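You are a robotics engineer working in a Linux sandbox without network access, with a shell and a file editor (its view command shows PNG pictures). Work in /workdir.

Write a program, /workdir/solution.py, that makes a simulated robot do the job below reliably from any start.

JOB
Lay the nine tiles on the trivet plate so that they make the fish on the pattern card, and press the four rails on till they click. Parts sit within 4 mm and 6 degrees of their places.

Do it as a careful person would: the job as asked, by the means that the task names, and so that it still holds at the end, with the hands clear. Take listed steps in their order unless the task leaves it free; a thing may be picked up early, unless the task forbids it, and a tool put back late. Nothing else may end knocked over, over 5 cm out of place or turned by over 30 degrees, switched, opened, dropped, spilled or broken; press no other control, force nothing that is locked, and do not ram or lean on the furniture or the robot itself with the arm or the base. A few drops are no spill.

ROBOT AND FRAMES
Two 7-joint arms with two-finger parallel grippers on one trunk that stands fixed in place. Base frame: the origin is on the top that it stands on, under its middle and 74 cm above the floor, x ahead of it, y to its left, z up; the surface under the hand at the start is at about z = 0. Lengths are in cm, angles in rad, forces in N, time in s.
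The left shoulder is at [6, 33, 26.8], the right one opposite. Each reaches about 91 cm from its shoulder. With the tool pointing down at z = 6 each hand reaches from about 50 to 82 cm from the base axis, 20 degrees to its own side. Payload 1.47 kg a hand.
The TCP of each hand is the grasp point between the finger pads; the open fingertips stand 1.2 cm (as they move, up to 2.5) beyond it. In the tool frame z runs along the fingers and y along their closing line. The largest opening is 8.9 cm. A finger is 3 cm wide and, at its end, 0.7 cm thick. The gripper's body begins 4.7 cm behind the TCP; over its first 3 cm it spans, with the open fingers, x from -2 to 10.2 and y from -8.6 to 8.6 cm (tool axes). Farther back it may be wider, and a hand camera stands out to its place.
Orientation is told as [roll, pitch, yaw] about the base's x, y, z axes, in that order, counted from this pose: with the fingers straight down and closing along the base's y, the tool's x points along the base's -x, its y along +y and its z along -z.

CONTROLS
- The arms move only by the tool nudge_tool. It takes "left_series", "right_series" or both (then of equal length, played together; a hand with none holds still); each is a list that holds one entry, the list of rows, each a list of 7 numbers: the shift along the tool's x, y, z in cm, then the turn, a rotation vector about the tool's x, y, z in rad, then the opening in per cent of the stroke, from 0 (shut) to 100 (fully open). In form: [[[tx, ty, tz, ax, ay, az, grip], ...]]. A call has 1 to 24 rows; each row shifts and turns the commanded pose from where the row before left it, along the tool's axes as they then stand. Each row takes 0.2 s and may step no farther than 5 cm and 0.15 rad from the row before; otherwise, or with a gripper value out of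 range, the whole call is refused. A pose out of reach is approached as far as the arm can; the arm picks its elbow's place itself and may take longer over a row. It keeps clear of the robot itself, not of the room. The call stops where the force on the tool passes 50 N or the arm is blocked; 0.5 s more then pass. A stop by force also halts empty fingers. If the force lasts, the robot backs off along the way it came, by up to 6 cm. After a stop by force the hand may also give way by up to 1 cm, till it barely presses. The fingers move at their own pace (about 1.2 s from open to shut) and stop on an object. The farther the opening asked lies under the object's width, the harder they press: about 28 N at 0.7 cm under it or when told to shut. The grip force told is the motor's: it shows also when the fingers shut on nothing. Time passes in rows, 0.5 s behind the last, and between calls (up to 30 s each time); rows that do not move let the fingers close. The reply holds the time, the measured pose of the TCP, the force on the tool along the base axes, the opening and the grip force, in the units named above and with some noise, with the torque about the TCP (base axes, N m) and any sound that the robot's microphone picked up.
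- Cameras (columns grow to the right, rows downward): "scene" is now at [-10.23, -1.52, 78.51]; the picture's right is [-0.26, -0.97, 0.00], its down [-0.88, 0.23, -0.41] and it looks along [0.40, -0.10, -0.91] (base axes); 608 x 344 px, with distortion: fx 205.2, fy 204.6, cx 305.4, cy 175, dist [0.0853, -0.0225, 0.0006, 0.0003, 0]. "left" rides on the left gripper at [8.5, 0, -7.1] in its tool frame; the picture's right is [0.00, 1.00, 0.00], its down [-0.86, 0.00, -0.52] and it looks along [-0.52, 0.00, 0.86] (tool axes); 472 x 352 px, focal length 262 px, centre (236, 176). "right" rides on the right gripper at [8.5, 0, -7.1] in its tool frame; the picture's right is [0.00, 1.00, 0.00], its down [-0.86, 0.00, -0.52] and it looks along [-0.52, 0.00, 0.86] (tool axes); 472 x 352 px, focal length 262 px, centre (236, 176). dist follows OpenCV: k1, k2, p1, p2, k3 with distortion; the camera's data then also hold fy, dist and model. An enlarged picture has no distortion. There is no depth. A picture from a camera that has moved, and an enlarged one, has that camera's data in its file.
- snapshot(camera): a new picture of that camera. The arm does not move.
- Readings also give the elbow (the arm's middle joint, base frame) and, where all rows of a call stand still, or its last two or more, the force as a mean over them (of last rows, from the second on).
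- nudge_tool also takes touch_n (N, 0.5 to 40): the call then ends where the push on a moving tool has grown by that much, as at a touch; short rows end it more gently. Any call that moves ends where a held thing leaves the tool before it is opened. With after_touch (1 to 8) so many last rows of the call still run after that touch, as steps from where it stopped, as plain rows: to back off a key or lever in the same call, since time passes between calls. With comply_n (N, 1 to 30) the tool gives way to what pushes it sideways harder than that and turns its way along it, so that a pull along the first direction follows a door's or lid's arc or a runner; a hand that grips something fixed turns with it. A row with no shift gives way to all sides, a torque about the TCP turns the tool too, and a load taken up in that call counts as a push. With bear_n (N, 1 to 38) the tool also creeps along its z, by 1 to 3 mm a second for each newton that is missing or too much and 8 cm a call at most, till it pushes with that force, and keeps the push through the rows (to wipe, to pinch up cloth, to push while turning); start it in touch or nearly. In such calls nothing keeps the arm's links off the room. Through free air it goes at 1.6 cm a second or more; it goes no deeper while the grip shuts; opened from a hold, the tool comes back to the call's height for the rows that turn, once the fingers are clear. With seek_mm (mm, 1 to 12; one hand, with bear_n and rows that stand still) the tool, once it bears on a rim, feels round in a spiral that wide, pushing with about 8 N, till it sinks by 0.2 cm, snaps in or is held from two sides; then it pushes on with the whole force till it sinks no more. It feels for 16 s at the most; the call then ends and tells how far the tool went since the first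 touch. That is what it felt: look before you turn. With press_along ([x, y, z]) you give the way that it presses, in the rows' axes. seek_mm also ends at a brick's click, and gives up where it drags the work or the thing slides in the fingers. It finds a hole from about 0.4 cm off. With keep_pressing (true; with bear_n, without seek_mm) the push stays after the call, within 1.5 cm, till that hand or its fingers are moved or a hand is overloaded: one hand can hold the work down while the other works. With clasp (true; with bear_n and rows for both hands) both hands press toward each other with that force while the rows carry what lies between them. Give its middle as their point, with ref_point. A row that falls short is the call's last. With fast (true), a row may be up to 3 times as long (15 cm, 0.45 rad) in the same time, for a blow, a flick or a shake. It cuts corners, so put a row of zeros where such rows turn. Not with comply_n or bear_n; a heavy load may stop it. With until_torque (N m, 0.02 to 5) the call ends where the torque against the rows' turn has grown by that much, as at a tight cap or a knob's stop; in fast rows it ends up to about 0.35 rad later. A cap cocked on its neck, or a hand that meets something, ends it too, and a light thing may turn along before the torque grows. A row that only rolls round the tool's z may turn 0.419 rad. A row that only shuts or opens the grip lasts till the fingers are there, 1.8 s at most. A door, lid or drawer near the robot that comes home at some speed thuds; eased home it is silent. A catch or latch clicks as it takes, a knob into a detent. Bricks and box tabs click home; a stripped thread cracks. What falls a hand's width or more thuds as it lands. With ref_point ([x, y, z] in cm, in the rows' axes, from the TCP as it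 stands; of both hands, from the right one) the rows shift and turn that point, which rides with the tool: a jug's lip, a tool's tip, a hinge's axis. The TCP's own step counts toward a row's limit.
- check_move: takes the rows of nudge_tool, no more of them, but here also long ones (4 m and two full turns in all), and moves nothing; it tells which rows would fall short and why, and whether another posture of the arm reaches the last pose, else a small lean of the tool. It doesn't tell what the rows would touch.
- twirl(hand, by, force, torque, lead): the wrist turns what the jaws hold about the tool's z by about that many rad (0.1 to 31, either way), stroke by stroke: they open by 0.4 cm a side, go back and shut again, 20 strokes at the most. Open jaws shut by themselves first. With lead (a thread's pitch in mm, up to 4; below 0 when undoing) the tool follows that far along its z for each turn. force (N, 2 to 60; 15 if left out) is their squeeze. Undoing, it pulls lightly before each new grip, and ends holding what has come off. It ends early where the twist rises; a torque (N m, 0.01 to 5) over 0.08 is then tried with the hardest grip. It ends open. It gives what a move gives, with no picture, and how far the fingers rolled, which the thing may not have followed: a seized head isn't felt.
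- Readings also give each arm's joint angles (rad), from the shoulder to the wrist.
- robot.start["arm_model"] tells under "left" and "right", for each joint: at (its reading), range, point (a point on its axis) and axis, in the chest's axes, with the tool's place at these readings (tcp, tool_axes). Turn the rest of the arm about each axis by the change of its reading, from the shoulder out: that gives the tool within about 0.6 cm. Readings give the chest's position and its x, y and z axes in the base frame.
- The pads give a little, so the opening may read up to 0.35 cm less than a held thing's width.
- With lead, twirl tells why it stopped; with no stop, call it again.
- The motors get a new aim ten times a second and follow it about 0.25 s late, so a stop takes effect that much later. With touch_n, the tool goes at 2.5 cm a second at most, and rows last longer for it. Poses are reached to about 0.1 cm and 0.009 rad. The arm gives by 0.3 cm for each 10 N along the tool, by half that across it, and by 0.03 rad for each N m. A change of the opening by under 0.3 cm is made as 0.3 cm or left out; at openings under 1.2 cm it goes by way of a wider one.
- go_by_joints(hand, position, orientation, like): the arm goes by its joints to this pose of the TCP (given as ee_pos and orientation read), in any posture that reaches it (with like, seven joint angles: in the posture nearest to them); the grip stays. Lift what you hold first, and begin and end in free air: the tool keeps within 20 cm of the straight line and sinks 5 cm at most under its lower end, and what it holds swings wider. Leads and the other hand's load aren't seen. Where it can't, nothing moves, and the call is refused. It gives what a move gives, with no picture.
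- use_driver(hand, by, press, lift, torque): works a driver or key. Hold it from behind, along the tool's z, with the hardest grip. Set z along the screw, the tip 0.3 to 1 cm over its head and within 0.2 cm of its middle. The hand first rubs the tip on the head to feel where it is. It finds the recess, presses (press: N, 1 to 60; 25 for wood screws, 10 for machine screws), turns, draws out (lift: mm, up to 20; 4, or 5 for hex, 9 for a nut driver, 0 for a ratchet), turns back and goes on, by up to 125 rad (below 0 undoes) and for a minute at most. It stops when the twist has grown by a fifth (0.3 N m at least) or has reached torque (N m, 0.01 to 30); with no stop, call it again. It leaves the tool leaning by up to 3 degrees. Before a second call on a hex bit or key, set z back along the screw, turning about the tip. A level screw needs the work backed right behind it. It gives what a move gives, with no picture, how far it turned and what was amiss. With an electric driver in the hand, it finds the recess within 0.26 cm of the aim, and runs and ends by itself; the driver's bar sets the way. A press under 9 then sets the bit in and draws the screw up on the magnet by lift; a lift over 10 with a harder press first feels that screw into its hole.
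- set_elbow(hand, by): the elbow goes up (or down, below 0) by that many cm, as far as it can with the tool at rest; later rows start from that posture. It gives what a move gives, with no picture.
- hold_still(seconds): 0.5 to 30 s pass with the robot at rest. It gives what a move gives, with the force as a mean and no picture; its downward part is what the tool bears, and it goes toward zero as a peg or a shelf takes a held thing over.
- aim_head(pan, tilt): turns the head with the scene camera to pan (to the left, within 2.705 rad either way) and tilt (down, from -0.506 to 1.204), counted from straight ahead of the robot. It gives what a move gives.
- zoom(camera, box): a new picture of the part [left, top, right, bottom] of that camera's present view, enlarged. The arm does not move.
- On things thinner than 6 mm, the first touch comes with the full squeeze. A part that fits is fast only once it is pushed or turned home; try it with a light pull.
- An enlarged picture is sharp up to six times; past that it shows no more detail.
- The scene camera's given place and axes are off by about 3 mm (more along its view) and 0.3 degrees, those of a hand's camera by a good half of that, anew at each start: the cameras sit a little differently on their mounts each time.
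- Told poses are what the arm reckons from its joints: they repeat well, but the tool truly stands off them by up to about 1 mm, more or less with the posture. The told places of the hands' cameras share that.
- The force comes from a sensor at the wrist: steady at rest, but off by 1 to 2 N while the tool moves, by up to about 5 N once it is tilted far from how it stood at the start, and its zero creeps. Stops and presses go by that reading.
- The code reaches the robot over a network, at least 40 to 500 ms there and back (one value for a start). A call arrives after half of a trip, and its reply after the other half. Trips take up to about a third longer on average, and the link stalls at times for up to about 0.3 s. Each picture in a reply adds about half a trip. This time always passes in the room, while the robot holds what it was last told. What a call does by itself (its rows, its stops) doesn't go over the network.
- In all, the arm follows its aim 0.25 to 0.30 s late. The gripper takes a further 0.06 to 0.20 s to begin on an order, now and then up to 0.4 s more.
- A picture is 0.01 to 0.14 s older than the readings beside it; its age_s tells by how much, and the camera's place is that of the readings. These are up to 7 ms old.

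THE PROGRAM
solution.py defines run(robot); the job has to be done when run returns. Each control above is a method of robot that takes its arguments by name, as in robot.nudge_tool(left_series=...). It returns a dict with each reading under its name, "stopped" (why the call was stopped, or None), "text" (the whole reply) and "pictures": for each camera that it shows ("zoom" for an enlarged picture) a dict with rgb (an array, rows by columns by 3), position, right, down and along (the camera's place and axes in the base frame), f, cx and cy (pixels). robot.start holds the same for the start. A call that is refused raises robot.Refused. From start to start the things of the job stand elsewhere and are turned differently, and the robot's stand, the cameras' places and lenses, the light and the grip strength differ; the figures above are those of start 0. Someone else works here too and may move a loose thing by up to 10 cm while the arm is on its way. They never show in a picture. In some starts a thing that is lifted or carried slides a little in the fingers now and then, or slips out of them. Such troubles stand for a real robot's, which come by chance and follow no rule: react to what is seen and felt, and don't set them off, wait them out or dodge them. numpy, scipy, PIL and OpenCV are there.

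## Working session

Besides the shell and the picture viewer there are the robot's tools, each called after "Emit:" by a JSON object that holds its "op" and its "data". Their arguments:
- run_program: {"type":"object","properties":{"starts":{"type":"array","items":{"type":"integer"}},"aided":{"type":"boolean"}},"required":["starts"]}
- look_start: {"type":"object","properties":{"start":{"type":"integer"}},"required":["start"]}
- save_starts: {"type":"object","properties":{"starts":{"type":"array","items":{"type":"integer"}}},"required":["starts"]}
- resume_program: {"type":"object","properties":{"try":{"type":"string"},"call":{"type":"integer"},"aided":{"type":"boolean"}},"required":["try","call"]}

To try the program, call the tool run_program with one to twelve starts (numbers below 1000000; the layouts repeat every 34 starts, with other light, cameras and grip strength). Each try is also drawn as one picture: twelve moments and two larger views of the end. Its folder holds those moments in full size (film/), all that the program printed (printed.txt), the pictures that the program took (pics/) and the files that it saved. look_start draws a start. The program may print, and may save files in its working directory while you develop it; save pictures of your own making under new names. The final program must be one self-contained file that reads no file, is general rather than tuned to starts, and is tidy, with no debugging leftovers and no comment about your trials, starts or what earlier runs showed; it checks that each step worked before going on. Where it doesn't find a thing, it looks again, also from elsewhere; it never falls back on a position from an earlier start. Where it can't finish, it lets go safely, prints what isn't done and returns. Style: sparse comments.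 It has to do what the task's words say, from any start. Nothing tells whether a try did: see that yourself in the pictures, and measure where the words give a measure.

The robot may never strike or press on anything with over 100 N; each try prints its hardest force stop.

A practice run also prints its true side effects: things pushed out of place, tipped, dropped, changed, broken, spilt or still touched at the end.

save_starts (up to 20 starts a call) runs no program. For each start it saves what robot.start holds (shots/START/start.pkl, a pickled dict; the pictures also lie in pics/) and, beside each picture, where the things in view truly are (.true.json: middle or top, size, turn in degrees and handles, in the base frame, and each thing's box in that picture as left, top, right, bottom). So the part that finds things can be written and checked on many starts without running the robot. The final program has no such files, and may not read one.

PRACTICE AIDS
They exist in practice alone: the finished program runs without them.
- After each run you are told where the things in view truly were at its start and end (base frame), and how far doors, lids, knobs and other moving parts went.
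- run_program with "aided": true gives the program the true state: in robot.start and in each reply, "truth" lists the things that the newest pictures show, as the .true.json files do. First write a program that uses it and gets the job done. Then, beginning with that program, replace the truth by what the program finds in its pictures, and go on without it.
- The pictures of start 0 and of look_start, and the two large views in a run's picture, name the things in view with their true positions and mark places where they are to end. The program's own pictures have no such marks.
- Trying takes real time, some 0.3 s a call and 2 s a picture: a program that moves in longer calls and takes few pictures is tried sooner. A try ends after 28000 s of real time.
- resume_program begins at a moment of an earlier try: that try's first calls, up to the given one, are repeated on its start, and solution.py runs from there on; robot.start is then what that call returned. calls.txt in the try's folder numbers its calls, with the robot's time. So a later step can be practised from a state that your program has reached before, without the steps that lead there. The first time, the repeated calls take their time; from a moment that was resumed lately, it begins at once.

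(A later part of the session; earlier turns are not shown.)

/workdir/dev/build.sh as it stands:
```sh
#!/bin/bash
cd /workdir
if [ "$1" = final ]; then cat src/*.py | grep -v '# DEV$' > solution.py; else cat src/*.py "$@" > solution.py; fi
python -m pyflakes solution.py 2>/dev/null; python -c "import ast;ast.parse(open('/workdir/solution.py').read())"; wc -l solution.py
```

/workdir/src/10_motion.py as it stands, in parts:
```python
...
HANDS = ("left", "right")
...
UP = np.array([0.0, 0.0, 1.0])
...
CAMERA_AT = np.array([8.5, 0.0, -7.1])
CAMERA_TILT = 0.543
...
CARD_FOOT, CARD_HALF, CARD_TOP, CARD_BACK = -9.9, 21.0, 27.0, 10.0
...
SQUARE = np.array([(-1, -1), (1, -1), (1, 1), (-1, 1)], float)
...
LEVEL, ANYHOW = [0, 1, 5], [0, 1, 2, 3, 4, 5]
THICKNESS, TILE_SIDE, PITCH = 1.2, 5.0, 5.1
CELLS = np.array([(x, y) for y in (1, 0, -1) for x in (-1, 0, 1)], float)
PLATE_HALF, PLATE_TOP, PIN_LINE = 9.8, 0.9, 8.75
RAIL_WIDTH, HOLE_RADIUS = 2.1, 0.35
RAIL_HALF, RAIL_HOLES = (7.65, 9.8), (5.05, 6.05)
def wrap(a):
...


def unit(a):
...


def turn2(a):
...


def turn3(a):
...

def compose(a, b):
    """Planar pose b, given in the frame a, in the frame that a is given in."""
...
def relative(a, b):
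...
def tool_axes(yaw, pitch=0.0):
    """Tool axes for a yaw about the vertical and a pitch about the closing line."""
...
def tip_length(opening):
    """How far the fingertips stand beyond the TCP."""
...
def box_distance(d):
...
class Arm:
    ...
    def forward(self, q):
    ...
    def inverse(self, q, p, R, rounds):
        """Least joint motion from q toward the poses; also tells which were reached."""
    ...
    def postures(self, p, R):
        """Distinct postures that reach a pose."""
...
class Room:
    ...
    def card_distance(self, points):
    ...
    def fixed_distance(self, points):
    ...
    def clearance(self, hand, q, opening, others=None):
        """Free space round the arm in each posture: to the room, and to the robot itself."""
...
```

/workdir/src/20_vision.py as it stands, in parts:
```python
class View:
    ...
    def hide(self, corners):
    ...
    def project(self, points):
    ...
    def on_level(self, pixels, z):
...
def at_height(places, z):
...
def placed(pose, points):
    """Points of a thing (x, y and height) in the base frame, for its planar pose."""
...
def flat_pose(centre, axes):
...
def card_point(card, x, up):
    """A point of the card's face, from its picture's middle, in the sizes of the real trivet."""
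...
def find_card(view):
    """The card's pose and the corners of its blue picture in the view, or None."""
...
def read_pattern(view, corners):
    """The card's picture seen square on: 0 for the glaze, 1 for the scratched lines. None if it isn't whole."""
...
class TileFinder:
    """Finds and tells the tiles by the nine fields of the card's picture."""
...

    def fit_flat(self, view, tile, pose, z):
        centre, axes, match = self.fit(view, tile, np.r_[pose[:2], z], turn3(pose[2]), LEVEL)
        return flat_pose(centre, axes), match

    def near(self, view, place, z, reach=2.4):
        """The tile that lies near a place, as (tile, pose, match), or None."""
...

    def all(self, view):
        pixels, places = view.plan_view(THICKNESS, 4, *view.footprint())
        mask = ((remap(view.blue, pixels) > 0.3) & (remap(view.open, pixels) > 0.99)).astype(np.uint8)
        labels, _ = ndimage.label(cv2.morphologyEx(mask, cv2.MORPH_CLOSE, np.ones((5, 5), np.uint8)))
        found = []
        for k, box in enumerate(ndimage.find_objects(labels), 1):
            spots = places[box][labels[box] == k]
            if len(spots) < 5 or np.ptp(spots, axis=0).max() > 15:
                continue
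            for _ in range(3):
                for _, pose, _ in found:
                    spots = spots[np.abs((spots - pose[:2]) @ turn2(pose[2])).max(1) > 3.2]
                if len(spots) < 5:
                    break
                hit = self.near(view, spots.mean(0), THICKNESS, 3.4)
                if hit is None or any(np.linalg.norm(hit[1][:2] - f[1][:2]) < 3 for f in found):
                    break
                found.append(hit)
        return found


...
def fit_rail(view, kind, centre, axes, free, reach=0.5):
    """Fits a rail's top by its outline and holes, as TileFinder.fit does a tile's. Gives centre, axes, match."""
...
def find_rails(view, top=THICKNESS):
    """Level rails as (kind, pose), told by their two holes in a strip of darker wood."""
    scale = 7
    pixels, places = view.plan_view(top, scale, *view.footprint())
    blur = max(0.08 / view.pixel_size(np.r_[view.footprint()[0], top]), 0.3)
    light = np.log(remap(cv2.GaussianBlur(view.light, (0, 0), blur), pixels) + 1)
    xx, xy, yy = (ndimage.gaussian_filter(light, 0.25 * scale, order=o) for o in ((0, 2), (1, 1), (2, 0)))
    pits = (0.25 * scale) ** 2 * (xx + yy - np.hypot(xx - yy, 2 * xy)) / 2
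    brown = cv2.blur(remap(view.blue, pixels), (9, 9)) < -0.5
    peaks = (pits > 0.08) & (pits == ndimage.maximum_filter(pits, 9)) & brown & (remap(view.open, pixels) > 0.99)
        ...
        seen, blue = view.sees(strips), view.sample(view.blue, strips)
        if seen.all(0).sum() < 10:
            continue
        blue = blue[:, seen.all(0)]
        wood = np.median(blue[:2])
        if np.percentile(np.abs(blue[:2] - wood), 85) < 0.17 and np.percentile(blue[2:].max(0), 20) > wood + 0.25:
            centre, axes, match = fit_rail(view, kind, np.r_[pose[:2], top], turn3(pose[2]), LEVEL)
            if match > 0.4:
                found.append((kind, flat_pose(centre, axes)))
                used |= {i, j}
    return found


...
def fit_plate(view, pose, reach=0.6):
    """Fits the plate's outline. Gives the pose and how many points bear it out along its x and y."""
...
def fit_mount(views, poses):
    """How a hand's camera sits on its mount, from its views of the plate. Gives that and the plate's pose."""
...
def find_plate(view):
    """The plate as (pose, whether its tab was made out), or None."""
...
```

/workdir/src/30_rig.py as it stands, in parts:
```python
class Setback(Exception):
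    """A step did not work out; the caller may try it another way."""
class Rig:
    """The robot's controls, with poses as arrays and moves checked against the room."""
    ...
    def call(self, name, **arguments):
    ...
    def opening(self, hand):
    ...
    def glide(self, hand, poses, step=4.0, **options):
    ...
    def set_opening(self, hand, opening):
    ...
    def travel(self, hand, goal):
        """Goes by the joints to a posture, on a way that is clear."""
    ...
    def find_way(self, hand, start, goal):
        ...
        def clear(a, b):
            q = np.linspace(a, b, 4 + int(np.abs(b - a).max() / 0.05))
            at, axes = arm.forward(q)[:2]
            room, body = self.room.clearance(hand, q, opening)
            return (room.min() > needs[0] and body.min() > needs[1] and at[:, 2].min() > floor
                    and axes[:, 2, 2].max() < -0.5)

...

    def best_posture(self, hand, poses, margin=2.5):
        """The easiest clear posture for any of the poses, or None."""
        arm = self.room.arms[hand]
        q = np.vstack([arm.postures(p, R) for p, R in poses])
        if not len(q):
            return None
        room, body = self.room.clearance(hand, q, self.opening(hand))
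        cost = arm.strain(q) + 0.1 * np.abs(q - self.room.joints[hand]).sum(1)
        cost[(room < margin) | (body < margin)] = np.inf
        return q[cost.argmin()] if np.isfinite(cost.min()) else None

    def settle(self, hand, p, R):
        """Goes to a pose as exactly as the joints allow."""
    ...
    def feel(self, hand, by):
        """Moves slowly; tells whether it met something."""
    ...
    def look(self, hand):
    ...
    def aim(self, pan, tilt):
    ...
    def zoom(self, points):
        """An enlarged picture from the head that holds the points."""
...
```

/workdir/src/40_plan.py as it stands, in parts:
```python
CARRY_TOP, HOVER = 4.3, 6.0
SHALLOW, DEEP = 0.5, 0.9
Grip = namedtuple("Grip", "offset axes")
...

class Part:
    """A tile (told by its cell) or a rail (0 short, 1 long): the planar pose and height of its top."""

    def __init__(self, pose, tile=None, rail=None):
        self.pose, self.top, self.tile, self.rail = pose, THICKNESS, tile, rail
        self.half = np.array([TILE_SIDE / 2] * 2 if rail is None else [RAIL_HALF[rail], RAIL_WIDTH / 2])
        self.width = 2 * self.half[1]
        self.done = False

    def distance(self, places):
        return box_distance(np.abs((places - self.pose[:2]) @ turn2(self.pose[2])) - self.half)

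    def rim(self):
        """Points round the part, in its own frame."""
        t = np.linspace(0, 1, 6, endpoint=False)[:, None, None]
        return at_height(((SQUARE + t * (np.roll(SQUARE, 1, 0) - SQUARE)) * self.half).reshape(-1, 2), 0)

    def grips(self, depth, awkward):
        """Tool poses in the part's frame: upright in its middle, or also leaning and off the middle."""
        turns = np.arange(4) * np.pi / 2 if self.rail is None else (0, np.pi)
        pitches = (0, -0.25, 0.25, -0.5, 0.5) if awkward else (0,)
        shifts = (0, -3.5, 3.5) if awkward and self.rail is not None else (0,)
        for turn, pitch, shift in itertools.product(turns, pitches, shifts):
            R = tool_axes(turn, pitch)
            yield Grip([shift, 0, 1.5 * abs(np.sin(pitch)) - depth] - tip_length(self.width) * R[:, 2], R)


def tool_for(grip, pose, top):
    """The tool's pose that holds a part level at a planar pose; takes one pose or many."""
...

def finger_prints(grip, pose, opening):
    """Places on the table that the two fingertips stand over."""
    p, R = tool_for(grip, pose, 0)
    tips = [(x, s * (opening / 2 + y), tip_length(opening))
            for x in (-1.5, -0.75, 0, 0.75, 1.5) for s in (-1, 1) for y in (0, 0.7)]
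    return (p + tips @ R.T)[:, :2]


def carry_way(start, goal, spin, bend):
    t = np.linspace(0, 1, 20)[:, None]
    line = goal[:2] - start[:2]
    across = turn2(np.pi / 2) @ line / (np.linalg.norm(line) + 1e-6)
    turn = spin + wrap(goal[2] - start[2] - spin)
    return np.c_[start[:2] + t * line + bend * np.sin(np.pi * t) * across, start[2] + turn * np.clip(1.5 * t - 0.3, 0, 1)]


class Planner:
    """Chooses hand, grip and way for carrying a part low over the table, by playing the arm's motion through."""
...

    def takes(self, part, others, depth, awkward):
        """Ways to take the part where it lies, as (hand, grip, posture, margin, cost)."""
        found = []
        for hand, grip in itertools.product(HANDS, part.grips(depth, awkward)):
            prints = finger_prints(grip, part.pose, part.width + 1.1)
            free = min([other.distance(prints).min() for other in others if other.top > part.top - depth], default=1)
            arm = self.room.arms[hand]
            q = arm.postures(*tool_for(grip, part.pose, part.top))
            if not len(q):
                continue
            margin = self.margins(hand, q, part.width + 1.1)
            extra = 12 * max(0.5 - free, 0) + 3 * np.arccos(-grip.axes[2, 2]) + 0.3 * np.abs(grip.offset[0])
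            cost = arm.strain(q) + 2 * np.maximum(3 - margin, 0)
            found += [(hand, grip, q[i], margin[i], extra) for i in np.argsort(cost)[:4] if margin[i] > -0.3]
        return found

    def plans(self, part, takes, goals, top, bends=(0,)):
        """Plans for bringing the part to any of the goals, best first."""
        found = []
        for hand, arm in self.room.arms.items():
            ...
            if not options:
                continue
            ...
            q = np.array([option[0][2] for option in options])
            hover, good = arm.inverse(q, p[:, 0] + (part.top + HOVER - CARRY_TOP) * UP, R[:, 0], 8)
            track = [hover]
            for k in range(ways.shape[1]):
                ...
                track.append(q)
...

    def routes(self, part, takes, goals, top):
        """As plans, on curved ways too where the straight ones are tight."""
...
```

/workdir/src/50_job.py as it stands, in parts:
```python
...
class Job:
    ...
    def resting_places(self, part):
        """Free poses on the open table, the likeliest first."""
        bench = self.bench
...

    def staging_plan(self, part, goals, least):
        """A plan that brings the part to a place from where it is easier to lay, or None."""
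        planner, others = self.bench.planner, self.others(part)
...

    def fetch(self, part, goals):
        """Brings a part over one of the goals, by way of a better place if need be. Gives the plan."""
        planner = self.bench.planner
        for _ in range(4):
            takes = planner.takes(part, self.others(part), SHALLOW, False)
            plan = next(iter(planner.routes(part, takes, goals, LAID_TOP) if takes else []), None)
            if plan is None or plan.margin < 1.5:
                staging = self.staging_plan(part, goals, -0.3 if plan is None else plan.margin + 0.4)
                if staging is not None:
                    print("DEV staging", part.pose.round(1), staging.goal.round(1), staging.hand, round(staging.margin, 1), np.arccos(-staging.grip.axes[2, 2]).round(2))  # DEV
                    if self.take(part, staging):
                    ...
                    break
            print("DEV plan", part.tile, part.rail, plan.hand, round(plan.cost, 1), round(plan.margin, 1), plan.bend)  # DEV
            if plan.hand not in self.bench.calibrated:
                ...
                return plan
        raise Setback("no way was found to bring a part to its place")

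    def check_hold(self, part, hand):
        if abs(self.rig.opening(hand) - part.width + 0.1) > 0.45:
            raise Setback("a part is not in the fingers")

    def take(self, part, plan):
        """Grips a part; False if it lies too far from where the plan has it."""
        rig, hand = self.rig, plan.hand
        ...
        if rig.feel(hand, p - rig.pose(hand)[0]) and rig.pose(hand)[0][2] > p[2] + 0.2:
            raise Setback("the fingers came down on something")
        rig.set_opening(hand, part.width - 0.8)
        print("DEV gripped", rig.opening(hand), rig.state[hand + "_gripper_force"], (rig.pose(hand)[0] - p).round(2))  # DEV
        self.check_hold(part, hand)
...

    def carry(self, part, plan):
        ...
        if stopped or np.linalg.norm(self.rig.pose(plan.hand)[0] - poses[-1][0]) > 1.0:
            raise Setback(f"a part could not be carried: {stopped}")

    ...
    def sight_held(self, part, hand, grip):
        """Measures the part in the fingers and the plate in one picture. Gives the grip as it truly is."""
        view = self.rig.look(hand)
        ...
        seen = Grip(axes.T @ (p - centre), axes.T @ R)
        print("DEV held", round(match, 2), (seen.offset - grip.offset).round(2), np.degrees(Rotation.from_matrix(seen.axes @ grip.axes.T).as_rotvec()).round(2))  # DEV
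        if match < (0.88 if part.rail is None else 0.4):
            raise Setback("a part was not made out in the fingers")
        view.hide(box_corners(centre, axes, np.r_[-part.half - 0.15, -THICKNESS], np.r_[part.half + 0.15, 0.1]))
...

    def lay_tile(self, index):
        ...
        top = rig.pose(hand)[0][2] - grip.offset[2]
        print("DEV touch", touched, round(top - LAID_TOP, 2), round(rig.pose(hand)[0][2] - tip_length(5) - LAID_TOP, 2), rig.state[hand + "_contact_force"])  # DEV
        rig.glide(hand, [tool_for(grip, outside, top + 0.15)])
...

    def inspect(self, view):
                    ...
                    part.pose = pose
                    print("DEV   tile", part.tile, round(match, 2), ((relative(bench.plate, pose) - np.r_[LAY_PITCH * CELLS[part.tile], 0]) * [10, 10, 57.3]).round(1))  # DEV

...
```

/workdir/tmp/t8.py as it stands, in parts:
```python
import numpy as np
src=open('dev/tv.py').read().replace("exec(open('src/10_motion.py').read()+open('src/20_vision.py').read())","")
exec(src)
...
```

```bash
cd /workdir; python - <<'E'
s=open('src/20_vision.py').read()
a=s.index('    def fit_flat');b=s.index('    def all(self')
s=s[:a]+'''    def near(self, view, place, reach):
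        """The tile that lies near a place, as (tile, centre, axes, match), or None."""
        fits = [(tile, *self.fit(view, tile, np.r_[pose[:2], THICKNESS], turn3(pose[2]), LEVEL))
                for score, tile, pose in self.guesses(view, place, THICKNESS, reach)[:3] if score > 0.5]
        if fits and max(f[3] for f in fits) < 0.93:
            raised = [(tile, *self.fit(view, tile, centre, axes, ANYHOW, (0.3, 0.15, 0.0)))
                      for tile, centre, axes, match in fits if match > 0.3]
            fits += [f for f in raised if 0.9 < f[1][2] < 4.5 and f[2][2, 2] > 0.8 and f[3] > 0.9]
        return max((f for f in fits if f[3] > 0.88), key=lambda f: f[3], default=None)

'''+s[b:]
s=s.replace('''                for _, pose, _ in found:
                    spots = spots[np.abs((spots - pose[:2]) @ turn2(pose[2])).max(1) > 3.2]''','''                for _, centre, axes, _ in found:
                    middle = view.on_level(view.project(centre), THICKNESS)[:2]
                    spots = spots[np.abs((spots - middle) @ axes[:2, :2]).max(1) > 3.2]''')
s=s.replace('''                hit = self.near(view, spots.mean(0), THICKNESS, 3.4)
                if hit is None or any(np.linalg.norm(hit[1][:2] - f[1][:2]) < 3 for f in found):''','''                hit = self.near(view, spots.mean(0), 3.4)
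                if hit is None or any(hit[0] == f[0] for f in found):''')
s=s.replace('"""Level rails as (kind, pose), told','"""Rails at about a height, as (kind, centre, axes), told').replace("found.append((kind, flat_pose(centre, axes)))","found.append((kind, centre, axes))")
open('src/20_vision.py','w').write(s)

p=open('src/40_plan.py').read()
a=p.index('class Part');b=p.index('    def rim')
p=p[:a]+'''class Part:
    """A tile (told by its cell) or a rail (0 short, 1 long), with the middle and the axes of its top face."""

    def __init__(self, centre, axes, tile=None, rail=None):
        self.centre, self.axes, self.tile, self.rail = centre, axes, tile, rail
        self.half = np.array([TILE_SIDE / 2] * 2 if rail is None else [RAIL_HALF[rail], RAIL_WIDTH / 2])
        self.width = 2 * self.half[1]
        self.seat = None

    @property
    def pose(self):
        return flat_pose(self.centre, self.axes)

    def lay(self, pose, top):
        self.centre, self.axes = np.r_[pose[:2], top], turn3(pose[2])

    def lies_at(self, top):
        return abs(self.centre[2] - top) < 0.3 and self.axes[2, 2] > np.cos(0.07)

    def distance(self, points):
        """Distance to the part and to all that is under it."""
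        local = (points - self.centre) @ self.axes
        return box_distance(np.concatenate([np.abs(local[..., :2]) - self.half, local[..., 2:]], -1))

    def tool(self, grip):
        return self.centre + self.axes @ grip.offset, self.axes @ grip.axes

'''+p[b:]
a=p.index('def finger_prints');b=p.index('def carry_way')
p=p[:a]+'''def fingertips(p, R, opening, tip):
    """Points on the ends of the two fingers."""
    return p + [(x, s * (opening / 2 + y), tip) for x in np.linspace(-1.5, 1.5, 7) for s in (-1, 1) for y in (0, 0.6)] @ R.T


'''+p[b:]
p=p.replace('''    def takes(self, part, others, depth, awkward):''','''    def takes(self, part, distance, depth, awkward):''')
p=p.replace('''            prints = finger_prints(grip, part.pose, part.width + 1.1)
            free = min([other.distance(prints).min() for other in others if other.top > part.top - depth], default=1)
            arm = self.room.arms[hand]
            q = arm.postures(*tool_for(grip, part.pose, part.top))
            if not len(q):
                continue
''','''            tips = fingertips(*part.tool(grip), part.width + 1.1, tip_length(part.width))
            free = distance(tips).min()
            arm = self.room.arms[hand]
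            q = arm.postures(*part.tool(grip))
            if not len(q) or tips[:, 2].min() < 0.1:
                continue
''')
p=p.replace('''as (hand, grip, posture, margin, cost)."""''','''as (hand, grip, posture, margin, cost); `distance` tells what is near."""''')
p=p.replace('''            hover, good = arm.inverse(q, p[:, 0] + (part.top + HOVER - CARRY_TOP) * UP, R[:, 0], 8)
''','''            at, axes = arm.forward(q)[:2]
            hover, good = arm.inverse(q, at + HOVER * UP, axes, 8)
''')
open('src/40_plan.py','w').write(p)

r=open('src/30_rig.py').read()
r=r.replace('''        for _ in range(4):
            self.glide(hand, [(p, R)], 2.0)
            if np.linalg.norm(self.pose(hand)[0] - p) < 0.05:
                break
''','''        for _ in range(4):
            at, axes = self.pose(hand)
            print("DEV     settle", (at - p).round(2), np.degrees(Rotation.from_matrix(axes @ R.T).as_rotvec()).round(2))  # DEV
            if np.linalg.norm((at - p)[:2]) < 0.04 and abs(Rotation.from_matrix(axes @ R.T).as_rotvec()[2]) < 0.003:
                break
            self.glide(hand, [(p, R)], 2.0)
''')
open('src/30_rig.py','w').write(r)
E
cat > src/50_bench.py <<'E'


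LAY_PITCH = 5.04
LAID_TOP = PLATE_TOP + THICKNESS
TILE_ORDER = (4, 1, 3, 5, 7, 0, 2, 6, 8)
SEATS = [(0, np.array([-PIN_LINE, 0, np.pi / 2])), (0, np.array([PIN_LINE, 0, np.pi / 2])),
         (1, np.array([0, -PIN_LINE, 0])), (1, np.array([0, PIN_LINE, 0]))]
PINS = np.array([compose(seat, (s * RAIL_HOLES[kind], 0, 0))[:2] for kind, seat in SEATS for s in (-1, 1)])


def box_corners(centre, axes, low, high):
    return centre + np.array(list(itertools.product(*zip(low, high)))) @ axes.T


class Bench:
    """Knows where the things lie, and looks for them."""

    def __init__(self, rig):
        self.rig, self.room = rig, rig.room
        self.parts, self.plate, self.plate_known = [], None, False
        self.finder = self.planner = None
        self.working = set(HANDS)
        self.calibrated = set()
        self.table = [np.zeros(2)]
        self.leads = []

    def lift_hands(self):
        rows = {}
        for hand in HANDS:
            p, R = self.rig.pose(hand)
            rows[hand + "_series"] = [[[*map(float, R.T @ UP * max(46 - p[2], 0) / 10), 0, 0, 0, 100]] * 10]
        self.rig.call("nudge_tool", **rows)

    def read_card(self):
        rig = self.rig
        for pan in (0, 0.5, -0.5):
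            rig.aim(pan, 0.85)
            sighting = find_card(rig.zoom(box_corners(np.zeros(3), turn3(pan), (40, -40, 0), (80, 40, 25))))
            if sighting is None:
                continue
            if self.planner is None:
                self.room.card = sighting[0]
                self.planner = Planner(self.room)
                self.use(None)
            middle = card_point(sighting[0], 0, 0) - rig.head["position"]
            rig.aim(np.arctan2(middle[1], middle[0]), np.arctan2(-middle[2], np.linalg.norm(middle[:2])))
            view = rig.zoom(card_point(sighting[0], *(12 * SQUARE).T))
            sighting = find_card(view)
            pattern = sighting and read_pattern(view, sighting[1])
            if pattern is not None:
                self.room.card, self.finder = sighting[0], TileFinder(pattern)
                self.table += list(placed(sighting[0], np.array([(s * CARD_HALF, CARD_FOOT, 0) for s in (-1, 1)]))[:, :2])
                return
        raise Setback("the pattern card was not made out")

    def rise(self, hand):
        p, R = self.rig.pose(hand)
        if p[2] < 8:
            self.rig.glide(hand, [(np.r_[p[:2], 9], R)])

    def use(self, hand):
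        """Sends every arm but this one to rest."""
        for other in sorted(self.working - {hand}, key=lambda h: -self.rig.pose(h)[0][2]):
            self.rise(other)
            self.rig.travel(other, self.planner.rest[other])
            self.working.discard(other)
        if hand:
            self.working.add(hand)
            self.rise(hand)

    def tile(self, index):
        return next((part for part in self.parts if part.tile == index), None)

    def missing(self):
        return len(self.parts) < 13 or not self.plate_known

    def forget(self, part, lead):
        self.parts.remove(part)
        self.leads.append(np.array(lead[:2]))

    def distance(self, points, but=None):
        """Distance to the plate, its pins and the parts."""
        local = (points - at_height(self.plate[:2], 0)) @ turn3(self.plate[2])
        plate = box_distance(np.abs(local) - [PLATE_HALF, PLATE_HALF, PLATE_TOP])
        tab = box_distance(np.abs(local - [0, PLATE_HALF, 0]) - [2.1, 3.6, PLATE_TOP])
        pins = box_distance(np.abs(local[:, None] - at_height(PINS, 0)) - [0.3, 0.3, LAID_TOP]).min(1)
        return np.minimum.reduce([plate, tab, pins] + [part.distance(points) for part in self.parts if part is not but])

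    def move_plate(self, pose):
        for part in self.parts:
            if part.seat is not None:
                part.lay(compose(pose, relative(self.plate, part.pose)), part.centre[2])
        self.plate = pose

    def enter(self, part):
        if self.room.card_distance(part.centre) > 0:
            self.parts.append(part)
            self.table.append(part.centre[:2])

    def strange_rails(self, view, kind, tops, but=None):
        """Rails of a kind in a view that are not among the known ones, as (centre, axes)."""
        known = [part for part in self.parts if part.rail is not None and part is not but]
        found = []
        for top in tops:
            for seen, centre, axes in find_rails(view, top):
                pixel = view.project(centre)
                if seen == kind and not any(
                        abs(axes[:, 0] @ part.axes[:, 0]) > 0.98
                        and (np.abs((view.on_level(pixel, part.centre[2]) - part.centre) @ part.axes[:, :2]) < (2.5, 1.3)).all()
                        for part in known):
                    found.append((centre, axes))
            if found:
                break
        return found

    def note(self, view):
        """Enters the missing things that a view shows."""
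        if not self.plate_known:
            sighting = find_plate(view)
            if sighting and self.room.card_distance(np.r_[sighting[0][:2], 0]) > 0:
                self.move_plate(sighting[0])
                self.plate_known = sighting[1]
        if any(self.tile(index) is None for index in range(9)):
            for index, centre, axes, _ in self.finder.all(view):
                if self.tile(index) is None:
                    self.enter(Part(centre, axes, tile=index))
        for kind in (0, 1):
            wanted = 2 - sum(part.rail == kind for part in self.parts)
            tops = (THICKNESS, 2.2, 3.2) if view.tool else (THICKNESS,)
            for centre, axes in self.strange_rails(view, kind, tops)[:wanted] if wanted else []:
                self.enter(Part(centre, axes, rail=kind))

    def peer(self, place, height):
        """A hand camera's view down on a place, or None."""
        options = []
        for hand, lean in itertools.product(HANDS, (0, 10)):
            base = self.room.arms[hand].base
            azimuth = np.arctan2(*(place - base)[::-1])
            eye = base + unit(azimuth) * np.clip(np.linalg.norm(place - base) + lean, 26, 66)
            turned = tool_axes(azimuth + np.arange(4) * np.pi / 2, CAMERA_TILT)
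            cost = np.linalg.norm(eye - place) + 0.05 * np.linalg.norm(place - base) - 4 * (hand in self.working)
            options.append((cost, hand, [(np.r_[eye, height] - R @ CAMERA_AT, R) for R in turned]))
        for _, hand, poses in sorted(options, key=lambda option: option[0]):
            q = self.rig.best_posture(hand, poses, 3.0, self.planner.rest)
            if q is not None:
                self.use(hand)
                self.rig.travel(hand, q)
                return self.rig.look(hand)

    def peer_round(self, places, height):
        for place in places:
            view = self.missing() and self.peer(np.array(place[:2], float), height)
            if view:
                self.note(view)

    def survey(self):
        """Looks where things went missing, then from the head, then all round, till everything is known."""
        leads, self.leads = self.leads, []
        self.peer_round(leads, 30)
        if self.missing():
            self.use(None)
            self.rig.aim(0, 1.15)
        for x, y in itertools.product((47, 8), (0, -38, 38)):
            if self.missing():
                self.note(self.rig.zoom(box_corners(np.array([x, y, 0]), np.eye(3), (-27, -27, 0), (27, 27, 0))))
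        print("DEV head survey", len(self.parts), self.plate_known)  # DEV
        if self.plate is not None and not self.plate_known:
            self.peer_round([self.plate], 36)
        self.peer_round([(8, 12), (8, -12), (20, -52), (0, -60), (45, -30), (35, 0), (45, 30), (20, 52), (0, 60)], 42)

    def calibrate(self, hand):
        """Finds how the hand's camera sits, from views of the plate with the hand turned all ways."""
        rig, views, poses = self.rig, [], []
        self.use(hand)
        for yaw in self.plate[2] + np.arange(4) * np.pi / 2:
            for height in (17, 23):
                q = rig.best_posture(hand, [(np.r_[self.plate[:2] - 3 * unit(yaw), height], tool_axes(yaw))], 2.5)
                if q is not None:
                    rig.travel(hand, q)
                    view = rig.look(hand)
                    pose, support = fit_plate(view, self.plate, 1.3)
                    if support.min() > 25:
                        views.append(view)
                        poses.append(pose)
                        self.move_plate(pose)
                    break
        if not views:
            self.lose_plate()
        rig.mount[hand], pose = fit_mount(views, poses)
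        self.move_plate(pose)
        self.calibrated.add(hand)
        print("DEV mount", hand, len(views), rig.mount[hand].round(4), self.plate.round(3))  # DEV

    def lose_plate(self):
        self.plate_known = False
        self.leads.append(self.plate[:2])
        raise Setback("the plate is not where it was seen")

    def fit(self, view, part, centre, axes, free):
        """Fits a part; gives its centre and axes, or None."""
        if part.rail is None:
            centre, axes, match = self.finder.fit(view, part.tile, centre, axes, free)
        else:
            centre, axes, match = fit_rail(view, part.rail, centre, axes, [k for k in free if k != 3])
        self.match = round(match, 2)  # DEV
        return (centre, axes) if match > (0.82 if part.rail is None else 0.45) else None

    def refind(self, view, part):
        """Measures a loose part anew; forgets it if it isn't there."""
        if part.rail is None:
            fit = self.fit(view, part, part.centre, part.axes, ANYHOW)
            guesses = [fit] if fit else [found[1:3] for found in self.finder.all(view) if found[0] == part.tile]
        else:
            guesses = [(centre, axes @ turn3(np.pi * (axes[:, 0] @ part.axes[:, 0] < 0)))
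                       for centre, axes in self.strange_rails(view, part.rail, (THICKNESS, 2.0, 2.8, 3.6), part)]
        for guess in sorted(guesses, key=lambda g: np.linalg.norm(g[0] - part.centre)):
            fit = self.fit(view, part, *guess, ANYHOW)
            if fit:
                part.centre, part.axes = fit
                print("DEV refind", self.match, part.centre.round(2), np.degrees(part.axes[2, :2]).round(1))  # DEV
                if part.lies_at(THICKNESS):
                    part.lay(flat_pose(view.on_level(view.project(part.centre), THICKNESS), part.axes), THICKNESS)
                return
        self.forget(part, part.centre)
        raise Setback("a part is not where it was seen")

    def sight_plate(self, view):
        pose, support = fit_plate(view, self.plate)
        print("DEV plate", relative(self.plate, pose).round(3), support)  # DEV
        if support.min() < 10:
            self.lose_plate()
        self.move_plate(pose)
E
cat > src/60_job.py <<'E'


class Job:
    def __init__(self, robot):
        self.rig = Rig(robot)
        self.bench = Bench(self.rig)
        self.held = None

    def takes(self, part, depth, awkward, stand_in=None):
        return self.bench.planner.takes(stand_in or part, lambda points: self.bench.distance(points, part), depth, awkward)

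    def resting_places(self, part):
        """Free poses on the open table, the likeliest first."""
        bench = self.bench
        hull = ConvexHull(np.vstack([bench.table, placed(bench.plate, at_height(PLATE_HALF * SQUARE, 0))[:, :2]])).equations
        yaws = part.pose[2] + np.arange(1 if part.rail is None else 4) * np.pi / 4
        poses = np.array(list(itertools.product(range(18, 62, 3), range(-48, 49, 3), yaws)))
        poses = poses[(poses[:, :2] @ hull[:, :2].T + hull[:, 2]).max(1) < 0]
        rims = np.array([placed(pose, part.rim()) for pose in poses])
        free = bench.distance(rims.reshape(-1, 3) + 0.5 * UP, part).reshape(len(poses), -1).min(1)
        room = np.minimum(bench.room.fixed_distance(rims).min(1), 18)
        cost = 0.05 * np.linalg.norm(poses[:, :2] - part.centre[:2], axis=1) - room - np.minimum(free, 4)
        chosen = []
        for i in np.argsort(cost):
            if free[i] > 2.0 and all(np.linalg.norm(poses[i, :2] - c[:2]) > 8 for c in chosen):
                chosen.append(poses[i])
        return chosen[:12]

    def staging_plan(self, part, goals, least):
        """A plan that brings the part to a place from where it is easier to lay, or None."""
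        planner = self.bench.planner
        takes = self.takes(part, DEEP, True)
        best = None
        for pose in self.resting_places(part) if takes else []:
            stand_in = Part(np.r_[pose[:2], THICKNESS], turn3(pose[2]), part.tile, part.rail)
            onward = planner.plans(stand_in, self.takes(part, SHALLOW, False, stand_in), goals, LAID_TOP)
            if not onward or onward[0].margin < least:
                continue
            turns = np.arange(4) * np.pi / 2 if part.rail is None else (0, np.pi)
            there = planner.routes(part, takes, [pose + [0, 0, turn] for turn in turns], THICKNESS)
            if there and there[0].margin > least:
                best, least = there[0], min(there[0].margin, onward[0].margin) + 0.3
                if least > min(2.0, max(take[3] for take in takes)):
                    break
        return best

    def fetch(self, part, goals):
        """Brings a part over one of the goals, by way of a better place if need be. Gives the plan."""
        for _ in range(5):
            takes = self.takes(part, SHALLOW, False) if part.lies_at(THICKNESS) else []
            plan = next(iter(self.bench.planner.routes(part, takes, goals, LAID_TOP) if takes else []), None)
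            if plan is None or plan.margin < 1.5:
                staging = self.staging_plan(part, goals, -0.3 if plan is None else plan.margin + 0.4)
                if staging is not None:
                    print("DEV staging", part.centre.round(1), staging.goal.round(1), staging.hand, round(staging.margin, 1), np.arccos(-staging.grip.axes[2, 2]).round(2))  # DEV
                    if self.take(part, staging):
                        self.carry(part, staging)
                        self.put_down(staging.goal)
                    continue
                if plan is None:
                    break
            print("DEV plan", part.tile, part.rail, plan.hand, round(plan.cost, 1), round(plan.margin, 1), plan.bend, "t", self.rig.state["t"])  # DEV
            if plan.hand not in self.bench.calibrated:
                self.bench.calibrate(plan.hand)
            if self.take(part, plan):
                self.carry(part, plan)
                return plan
        raise Setback("no way was found to bring a part to its place")

    def check_hold(self):
        part, hand, _ = self.held
        if abs(self.rig.opening(hand) - part.width + 0.1) > 0.45:
            raise Setback("a part is not in the fingers")

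    def take(self, part, plan):
        """Grips a part; False if it lies too far from where the plan has it."""
        rig, hand = self.rig, plan.hand
        self.bench.use(hand)
        rig.set_opening(hand, part.width + 1.1)
        rig.travel(hand, plan.hover)
        centre, axes = part.centre, part.axes
        self.bench.refind(rig.look(hand), part)
        shift, turn = part.centre - centre, Rotation.from_matrix(part.axes @ axes.T).magnitude()
        if np.linalg.norm(shift) > 1.8 or abs(shift[2]) > 0.3 or turn > 0.1:
            return False
        p, R = part.tool(plan.grip)
        rig.glide(hand, [(p + 3 * UP, R), (p + 1.4 * UP, R)])
        if rig.feel(hand, p - rig.pose(hand)[0]) and rig.pose(hand)[0][2] > p[2] + 0.2:
            raise Setback("the fingers came down on something")
        self.held = part, hand, plan.grip
        rig.set_opening(hand, part.width - 0.8)
        print("DEV gripped", rig.opening(hand), rig.state[hand + "_gripper_force"], (rig.pose(hand)[0] - p).round(2))  # DEV
        self.check_hold()
        return True

    def carry(self, part, plan):
        p, R = self.rig.pose(plan.hand)
        way = carry_way(part.pose, plan.goal, plan.spin, plan.bend)
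        tops = np.maximum(CARRY_TOP, part.centre[2] + 2.2 - 0.3 * np.arange(len(way)))
        poses = [(p + 1.5 * UP, R), *zip(*tool_for(plan.grip, way, tops))]
        stopped = self.rig.glide(plan.hand, poses)
        self.check_hold()
        if stopped or np.linalg.norm(self.rig.pose(plan.hand)[0] - poses[-1][0]) > 1.0:
            raise Setback(f"a part could not be carried: {stopped}")

    def let_go(self):
        part, hand, _ = self.held
        self.rig.set_opening(hand, part.width + 0.6)
        self.held = None
        self.bench.rise(hand)

    def put_down(self, pose):
        part, hand, grip = self.held
        self.rig.glide(hand, [tool_for(grip, pose, THICKNESS + 1.5)])
        self.rig.feel(hand, -1.9 * UP)
        self.let_go()
        part.lay(pose, THICKNESS)

    def recover(self):
        """Empties the hand after a setback."""
        if self.held is None:
            return
        part, hand, grip = self.held
        p, R = self.rig.pose(hand)
        axes = R @ grip.axes.T
        centre = p - axes @ grip.offset
        if abs(self.rig.opening(hand) - part.width + 0.1) < 0.45:
            self.rig.feel(hand, (THICKNESS - 0.3 - centre[2]) * UP)
        else:
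            self.rig.shift(hand, 1.5 * UP)
        self.let_go()
        self.bench.forget(part, centre)

    def sight_held(self):
        """Measures the part in the fingers and the plate in one picture. Gives the grip as it truly is."""
        part, hand, grip = self.held
        view = self.rig.look(hand)
        p, R = view.tool
        axes = R @ grip.axes.T
        fit = self.bench.fit(view, part, p - axes @ grip.offset, axes, ANYHOW)
        if fit is None:
            raise Setback("a part was not made out in the fingers")
        centre, axes = fit
        seen = Grip(axes.T @ (p - centre), axes.T @ R)
        print("DEV held", self.bench.match, (seen.offset - grip.offset).round(2), np.degrees(Rotation.from_matrix(seen.axes @ grip.axes.T).as_rotvec()).round(2))  # DEV
        view.hide(box_corners(centre, axes, np.r_[-part.half - 0.15, -THICKNESS], np.r_[part.half + 0.15, 0.1]))
        self.held = part, hand, seen
        self.bench.sight_plate(view)
        return seen

    def lay_tile(self, index):
        rig, bench = self.rig, self.bench
        part, cell = bench.tile(index), np.r_[LAY_PITCH * CELLS[index], 0]
        hand = self.fetch(part, [compose(bench.plate, cell)]).hand
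        grip = self.sight_held()
        outside = compose(bench.plate, cell + np.r_[0.25 * CELLS[index], 0])
        rig.glide(hand, [tool_for(grip, outside, CARRY_TOP - 0.3), tool_for(grip, outside, LAID_TOP + THICKNESS + 0.3)])
        touched = rig.feel(hand, -(THICKNESS + 0.6) * UP)
        self.check_hold()
        top = rig.pose(hand)[0][2] - grip.offset[2]
        print("DEV touch", touched, round(top - LAID_TOP, 2), round(rig.pose(hand)[0][2] - tip_length(5) - LAID_TOP, 2), rig.state[hand + "_contact_force"])  # DEV
        p, R = tool_for(grip, compose(bench.plate, cell), top + 0.15)
        rig.glide(hand, [tool_for(grip, outside, top + 0.15), (p, R)], 0.13)
        rig.settle(hand, p, R)
        self.let_go()
        part.lay(compose(bench.plate, cell), LAID_TOP)
        part.seat = cell
        self.inspect(rig.look(hand))

    def inspect(self, view):
        bench = self.bench
        bench.sight_plate(view)
        for part in bench.parts:
            if part.seat is not None and part.rail is None:
                fit = bench.fit(view, part, part.centre, part.axes, LEVEL)
                if fit:
                    part.centre, part.axes = fit
                    print("DEV   tile", part.tile, bench.match, ((relative(bench.plate, part.pose) - part.seat) * [10, 10, 57.3]).round(1))  # DEV

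    def fit_rail_on(self, kind, seat):
        rig, bench = self.rig, self.bench
        part = next(part for part in bench.parts if part.rail == kind and part.seat is None)
        plan = self.fetch(part, [compose(bench.plate, seat + [0, 0, turn]) for turn in (0, np.pi)])
        hand = plan.hand
        seat = seat + [0, 0, np.pi * round(wrap(relative(bench.plate, plan.goal)[2] - seat[2]) / np.pi)]
        grip = self.sight_held()
        goal = compose(bench.plate, seat)
        rig.glide(hand, [tool_for(grip, goal, LAID_TOP + THICKNESS + 0.3)])
        rig.settle(hand, *tool_for(grip, goal, LAID_TOP + THICKNESS + 0.3))
        rig.look(hand)
        touched = rig.feel(hand, -(THICKNESS + 0.4) * UP)
        top = rig.pose(hand)[0][2] - grip.offset[2]
        print("DEV touch", touched, round(top - LAID_TOP, 2), (rig.pose(hand)[0] - tool_for(grip, goal, top)[0]).round(2), rig.state[hand + "_contact_force"], rig.reply["text"][-200:])  # DEV
        self.let_go()
        part.lay(goal, LAID_TOP)
        part.seat = seat
        rig.look(hand)

    def attempt(self, step, *arguments):
        for _ in range(5):
            try:
                if self.bench.missing():
                    self.bench.survey()
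                return step(*arguments)
            except Setback as setback:
                print("DEV setback", setback, self.rig.state["t"])  # DEV
                self.recover()

    def run(self):
        bench = self.bench
        bench.lift_hands()
        bench.read_card()
        for index in TILE_ORDER:
            self.attempt(self.lay_tile, index)
        for kind, seat in SEATS:
            self.attempt(self.fit_rail_on, kind, seat)
        bench.use(None)


def run(robot):
    Job(robot).run()
E
rm src/50_job.py; python - <<'E'
r=open('/workdir/src/30_rig.py').read()
r=r.replace("def best_posture(self, hand, poses, margin=2.5):","def best_posture(self, hand, poses, margin, others=None):").replace("room, body = self.room.clearance(hand, q, self.opening(hand))\n        cost","room, body = self.room.clearance(hand, q, self.opening(hand), others)\n        cost")
open('/workdir/src/30_rig.py','w').write(r)
E
dev/build.sh
```

```text
1472 solution.py
```

Emit:
{"op": "run_program", "data": {"starts": [13]}}

```text
start 13: the program ran to its end; ended at 1875 s after 1227 calls; force stops 0; side effects: none; picture: runs/012_start13/film.png
truly, at the start (base frame, cm): trivet plate middle [39.8, -15.9, 1.0], turned -93.0 degrees; sgraffito tile middle [13.9, -19.7, 0.6], turned -136.0 degrees; sgraffito tile middle [36.8, 29.8, 0.6], turned 133.0 degrees; sgraffito tile middle [16.8, 16.0, 0.6], turned 105.0 degrees; sgraffito tile middle [34.1, -41.8, 0.6], turned 104.0 degrees; sgraffito tile middle [16.6, -11.3, 0.6], turned -66.0 degrees; sgraffito tile middle [27.0, -34.4, 0.6], turned -93.0 degrees; sgraffito tile middle [54.2, -45.3, 0.6], turned -7.0 degrees; sgraffito tile middle [33.1, 17.4, 0.6], turned 162.0 degrees; sgraffito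 tile middle [18.3, 6.0, 0.6], turned -149.0 degrees; long rail middle [40.5, 7.3, 0.6], turned -90.0 degrees; short rail middle [47.2, 17.5, 0.6], turned 161.0 degrees; long rail middle [42.4, -39.6, 0.6], turned -88.0 degrees; short rail middle [48.3, -37.6, 0.6], turned 3.0 degrees; pattern card middle [65.9, -14.9, 13.3], turned -91.0 degrees
truly, at the end (base frame, cm): trivet plate middle [39.8, -15.9, 1.0], turned -93.0 degrees; sgraffito tile middle [43.2, -11.0, 1.5], turned -92.0 degrees; sgraffito tile middle [43.0, -16.0, 1.5], turned -93.0 degrees; sgraffito tile middle [42.8, -21.1, 1.5], turned -92.0 degrees; sgraffito tile middle [38.3, -10.6, 1.5], turned -92.0 degrees; sgraffito tile middle [38.0, -15.7, 1.5], turned -93.0 degrees; sgraffito tile middle [37.8, -20.9, 1.5], turned -92.0 degrees; sgraffito tile middle [33.2, -10.4, 1.5], turned -93.0 degrees; sgraffito tile middle [32.9, -15.4, 1.5], turned -93.0 degrees; sgraffito tile middle [32.8, -20.5, 1.5], turned -92.0 degrees; long rail middle [34.3, 8.7, 0.6], turned -91.0 degrees; short rail middle [38.4, -7.0, 1.6], turned 87.0 degrees; long rail middle [42.4, -39.6, 0.6], turned -88.0 degrees; short rail middle [48.1, -35.2, 1.1], turned -180.0 degrees
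]
DEV gripped 2.09 27.7 [-0.1  -0.04 -0.1 ]
DEV setback no way was found to bring a part to its place 1682.8
DEV plan None 1 right 0.3 6.1 0 t 1682.8
DEV refind 0.66 [33.08  8.91  1.62] [-2.4 -0. ]
DEV staging [33.1  8.9  1.6] [33.   9.  -1.6] right 7.6 0.0
DEV refind 0.78 [33.07  8.88  1.57] [-2.3 -0. ]
DEV gripped 2.11 28.4 [ 0.02 -0.05  0.01]
DEV plan None 1 right 0.3 6.1 0 t 1704.2
DEV refind 0.75 [33.05  9.05  1.62] [-2.3 -0. ]
DEV staging [33.   9.1  1.6] [33.   9.  -1.6] right 7.6 0.0
DEV refind 0.78 [33.03  9.03  1.59] [-2.3 -0. ]
DEV gripped 2.09 27.4 [ 0.03 -0.04  0.1 ]
DEV plan None 1 right 0.3 6.1 0 t 1725.5
DEV refind 0.78 [33.1   9.01  1.58] [-2.1 -0. ]
DEV setback no way was found to bring a part to its place 1727.6
DEV staging [33.1  9.   1.6] [33.   9.  -1.6] right 7.6 0.0
DEV refind 0.78 [33.12  9.    1.58] [-2.2 -0. ]
DEV gripped 2.09 27.3 [ 0.05 -0.03  0.07]
DEV plan None 1 right 0.3 6.1 0 t 1747.3
DEV refind 0.81 [33.13  9.02  1.58] [-2.3 -0. ]
DEV staging [33.1  9.   1.6] [33.   9.  -1.6] right 7.6 0.0
DEV refind 0.72 [33.15  9.01  1.61] [-2.4 -0. ]
DEV gripped 2.11 27.1 [ 0.03 -0.01 -0.05]
DEV plan None 1 right 0.3 6.1 0 t 1768.7
DEV refind 0.69 [33.09  9.04  1.58] [-2.3 -0. ]
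DEV staging [33.1  9.   1.6] [33.   9.  -1.6] right 7.6 0.0
DEV refind 0.81 [33.05  9.03  1.57] [-2.3 -0. ]
DEV gripped 2.09 28.0 [ 0.03 -0.03  0.04]
DEV setback no way was found to bring a part to its place 1789.9
DEV plan None 1 right 0.3 6.1 0 t 1789.9
DEV refind 0.81 [33.07  8.96  1.6 ] [-2.2 -0. ]
DEV staging [33.1  9.   1.6] [33.   9.  -1.6] right 7.6 0.0
DEV refind 0.75 [33.1   8.93  1.61] [-2.5 -0. ]
DEV gripped 2.09 26.9 [0.06 0.04 0.06]
DEV plan None 1 right 0.3 6.1 0 t 1811.4
DEV refind 0.75 [33.01  8.96  1.59] [-2.2 -0. ]
DEV staging [33.   9.   1.6] [33.   9.  -1.6] right 7.6 0.0
DEV refind 0.69 [33.04  8.97  1.59] [-2.2 -0. ]
DEV gripped 2.09 27.0 [ 0.02 -0.    0.01]
DEV plan None 1 right 0.3 6.1 0 t 1833.5
DEV refind 0.78 [33.11  9.04  1.59] [-2.3 -0. ]
DEV setback no way was found to bring a part to its place 1835.4
DEV staging [33.1  9.   1.6] [33.   9.  -1.6] right 7.6 0.0
DEV refind 0.81 [33.09  9.01  1.52] [-2.3 -0. ]
DEV gripped 2.11 27.0 [-0.01  0.05 -0.04]
DEV plan None 1 right 0.3 6.1 0 t 1854.8
DEV refind 0.81 [33.05  9.01  1.57] [-2.1 -0. ]
DEV staging [33.1  9.   1.6] [33.   9.  -1.6] right 7.6 0.0
DEV refind 0.78 [33.05  8.98  1.58] [-2.2 -0. ]
DEV gripped 2.11 27.5 [-0.05 -0.12 -0.04]
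DEV setback a part is not in the fingers 1867.3
```

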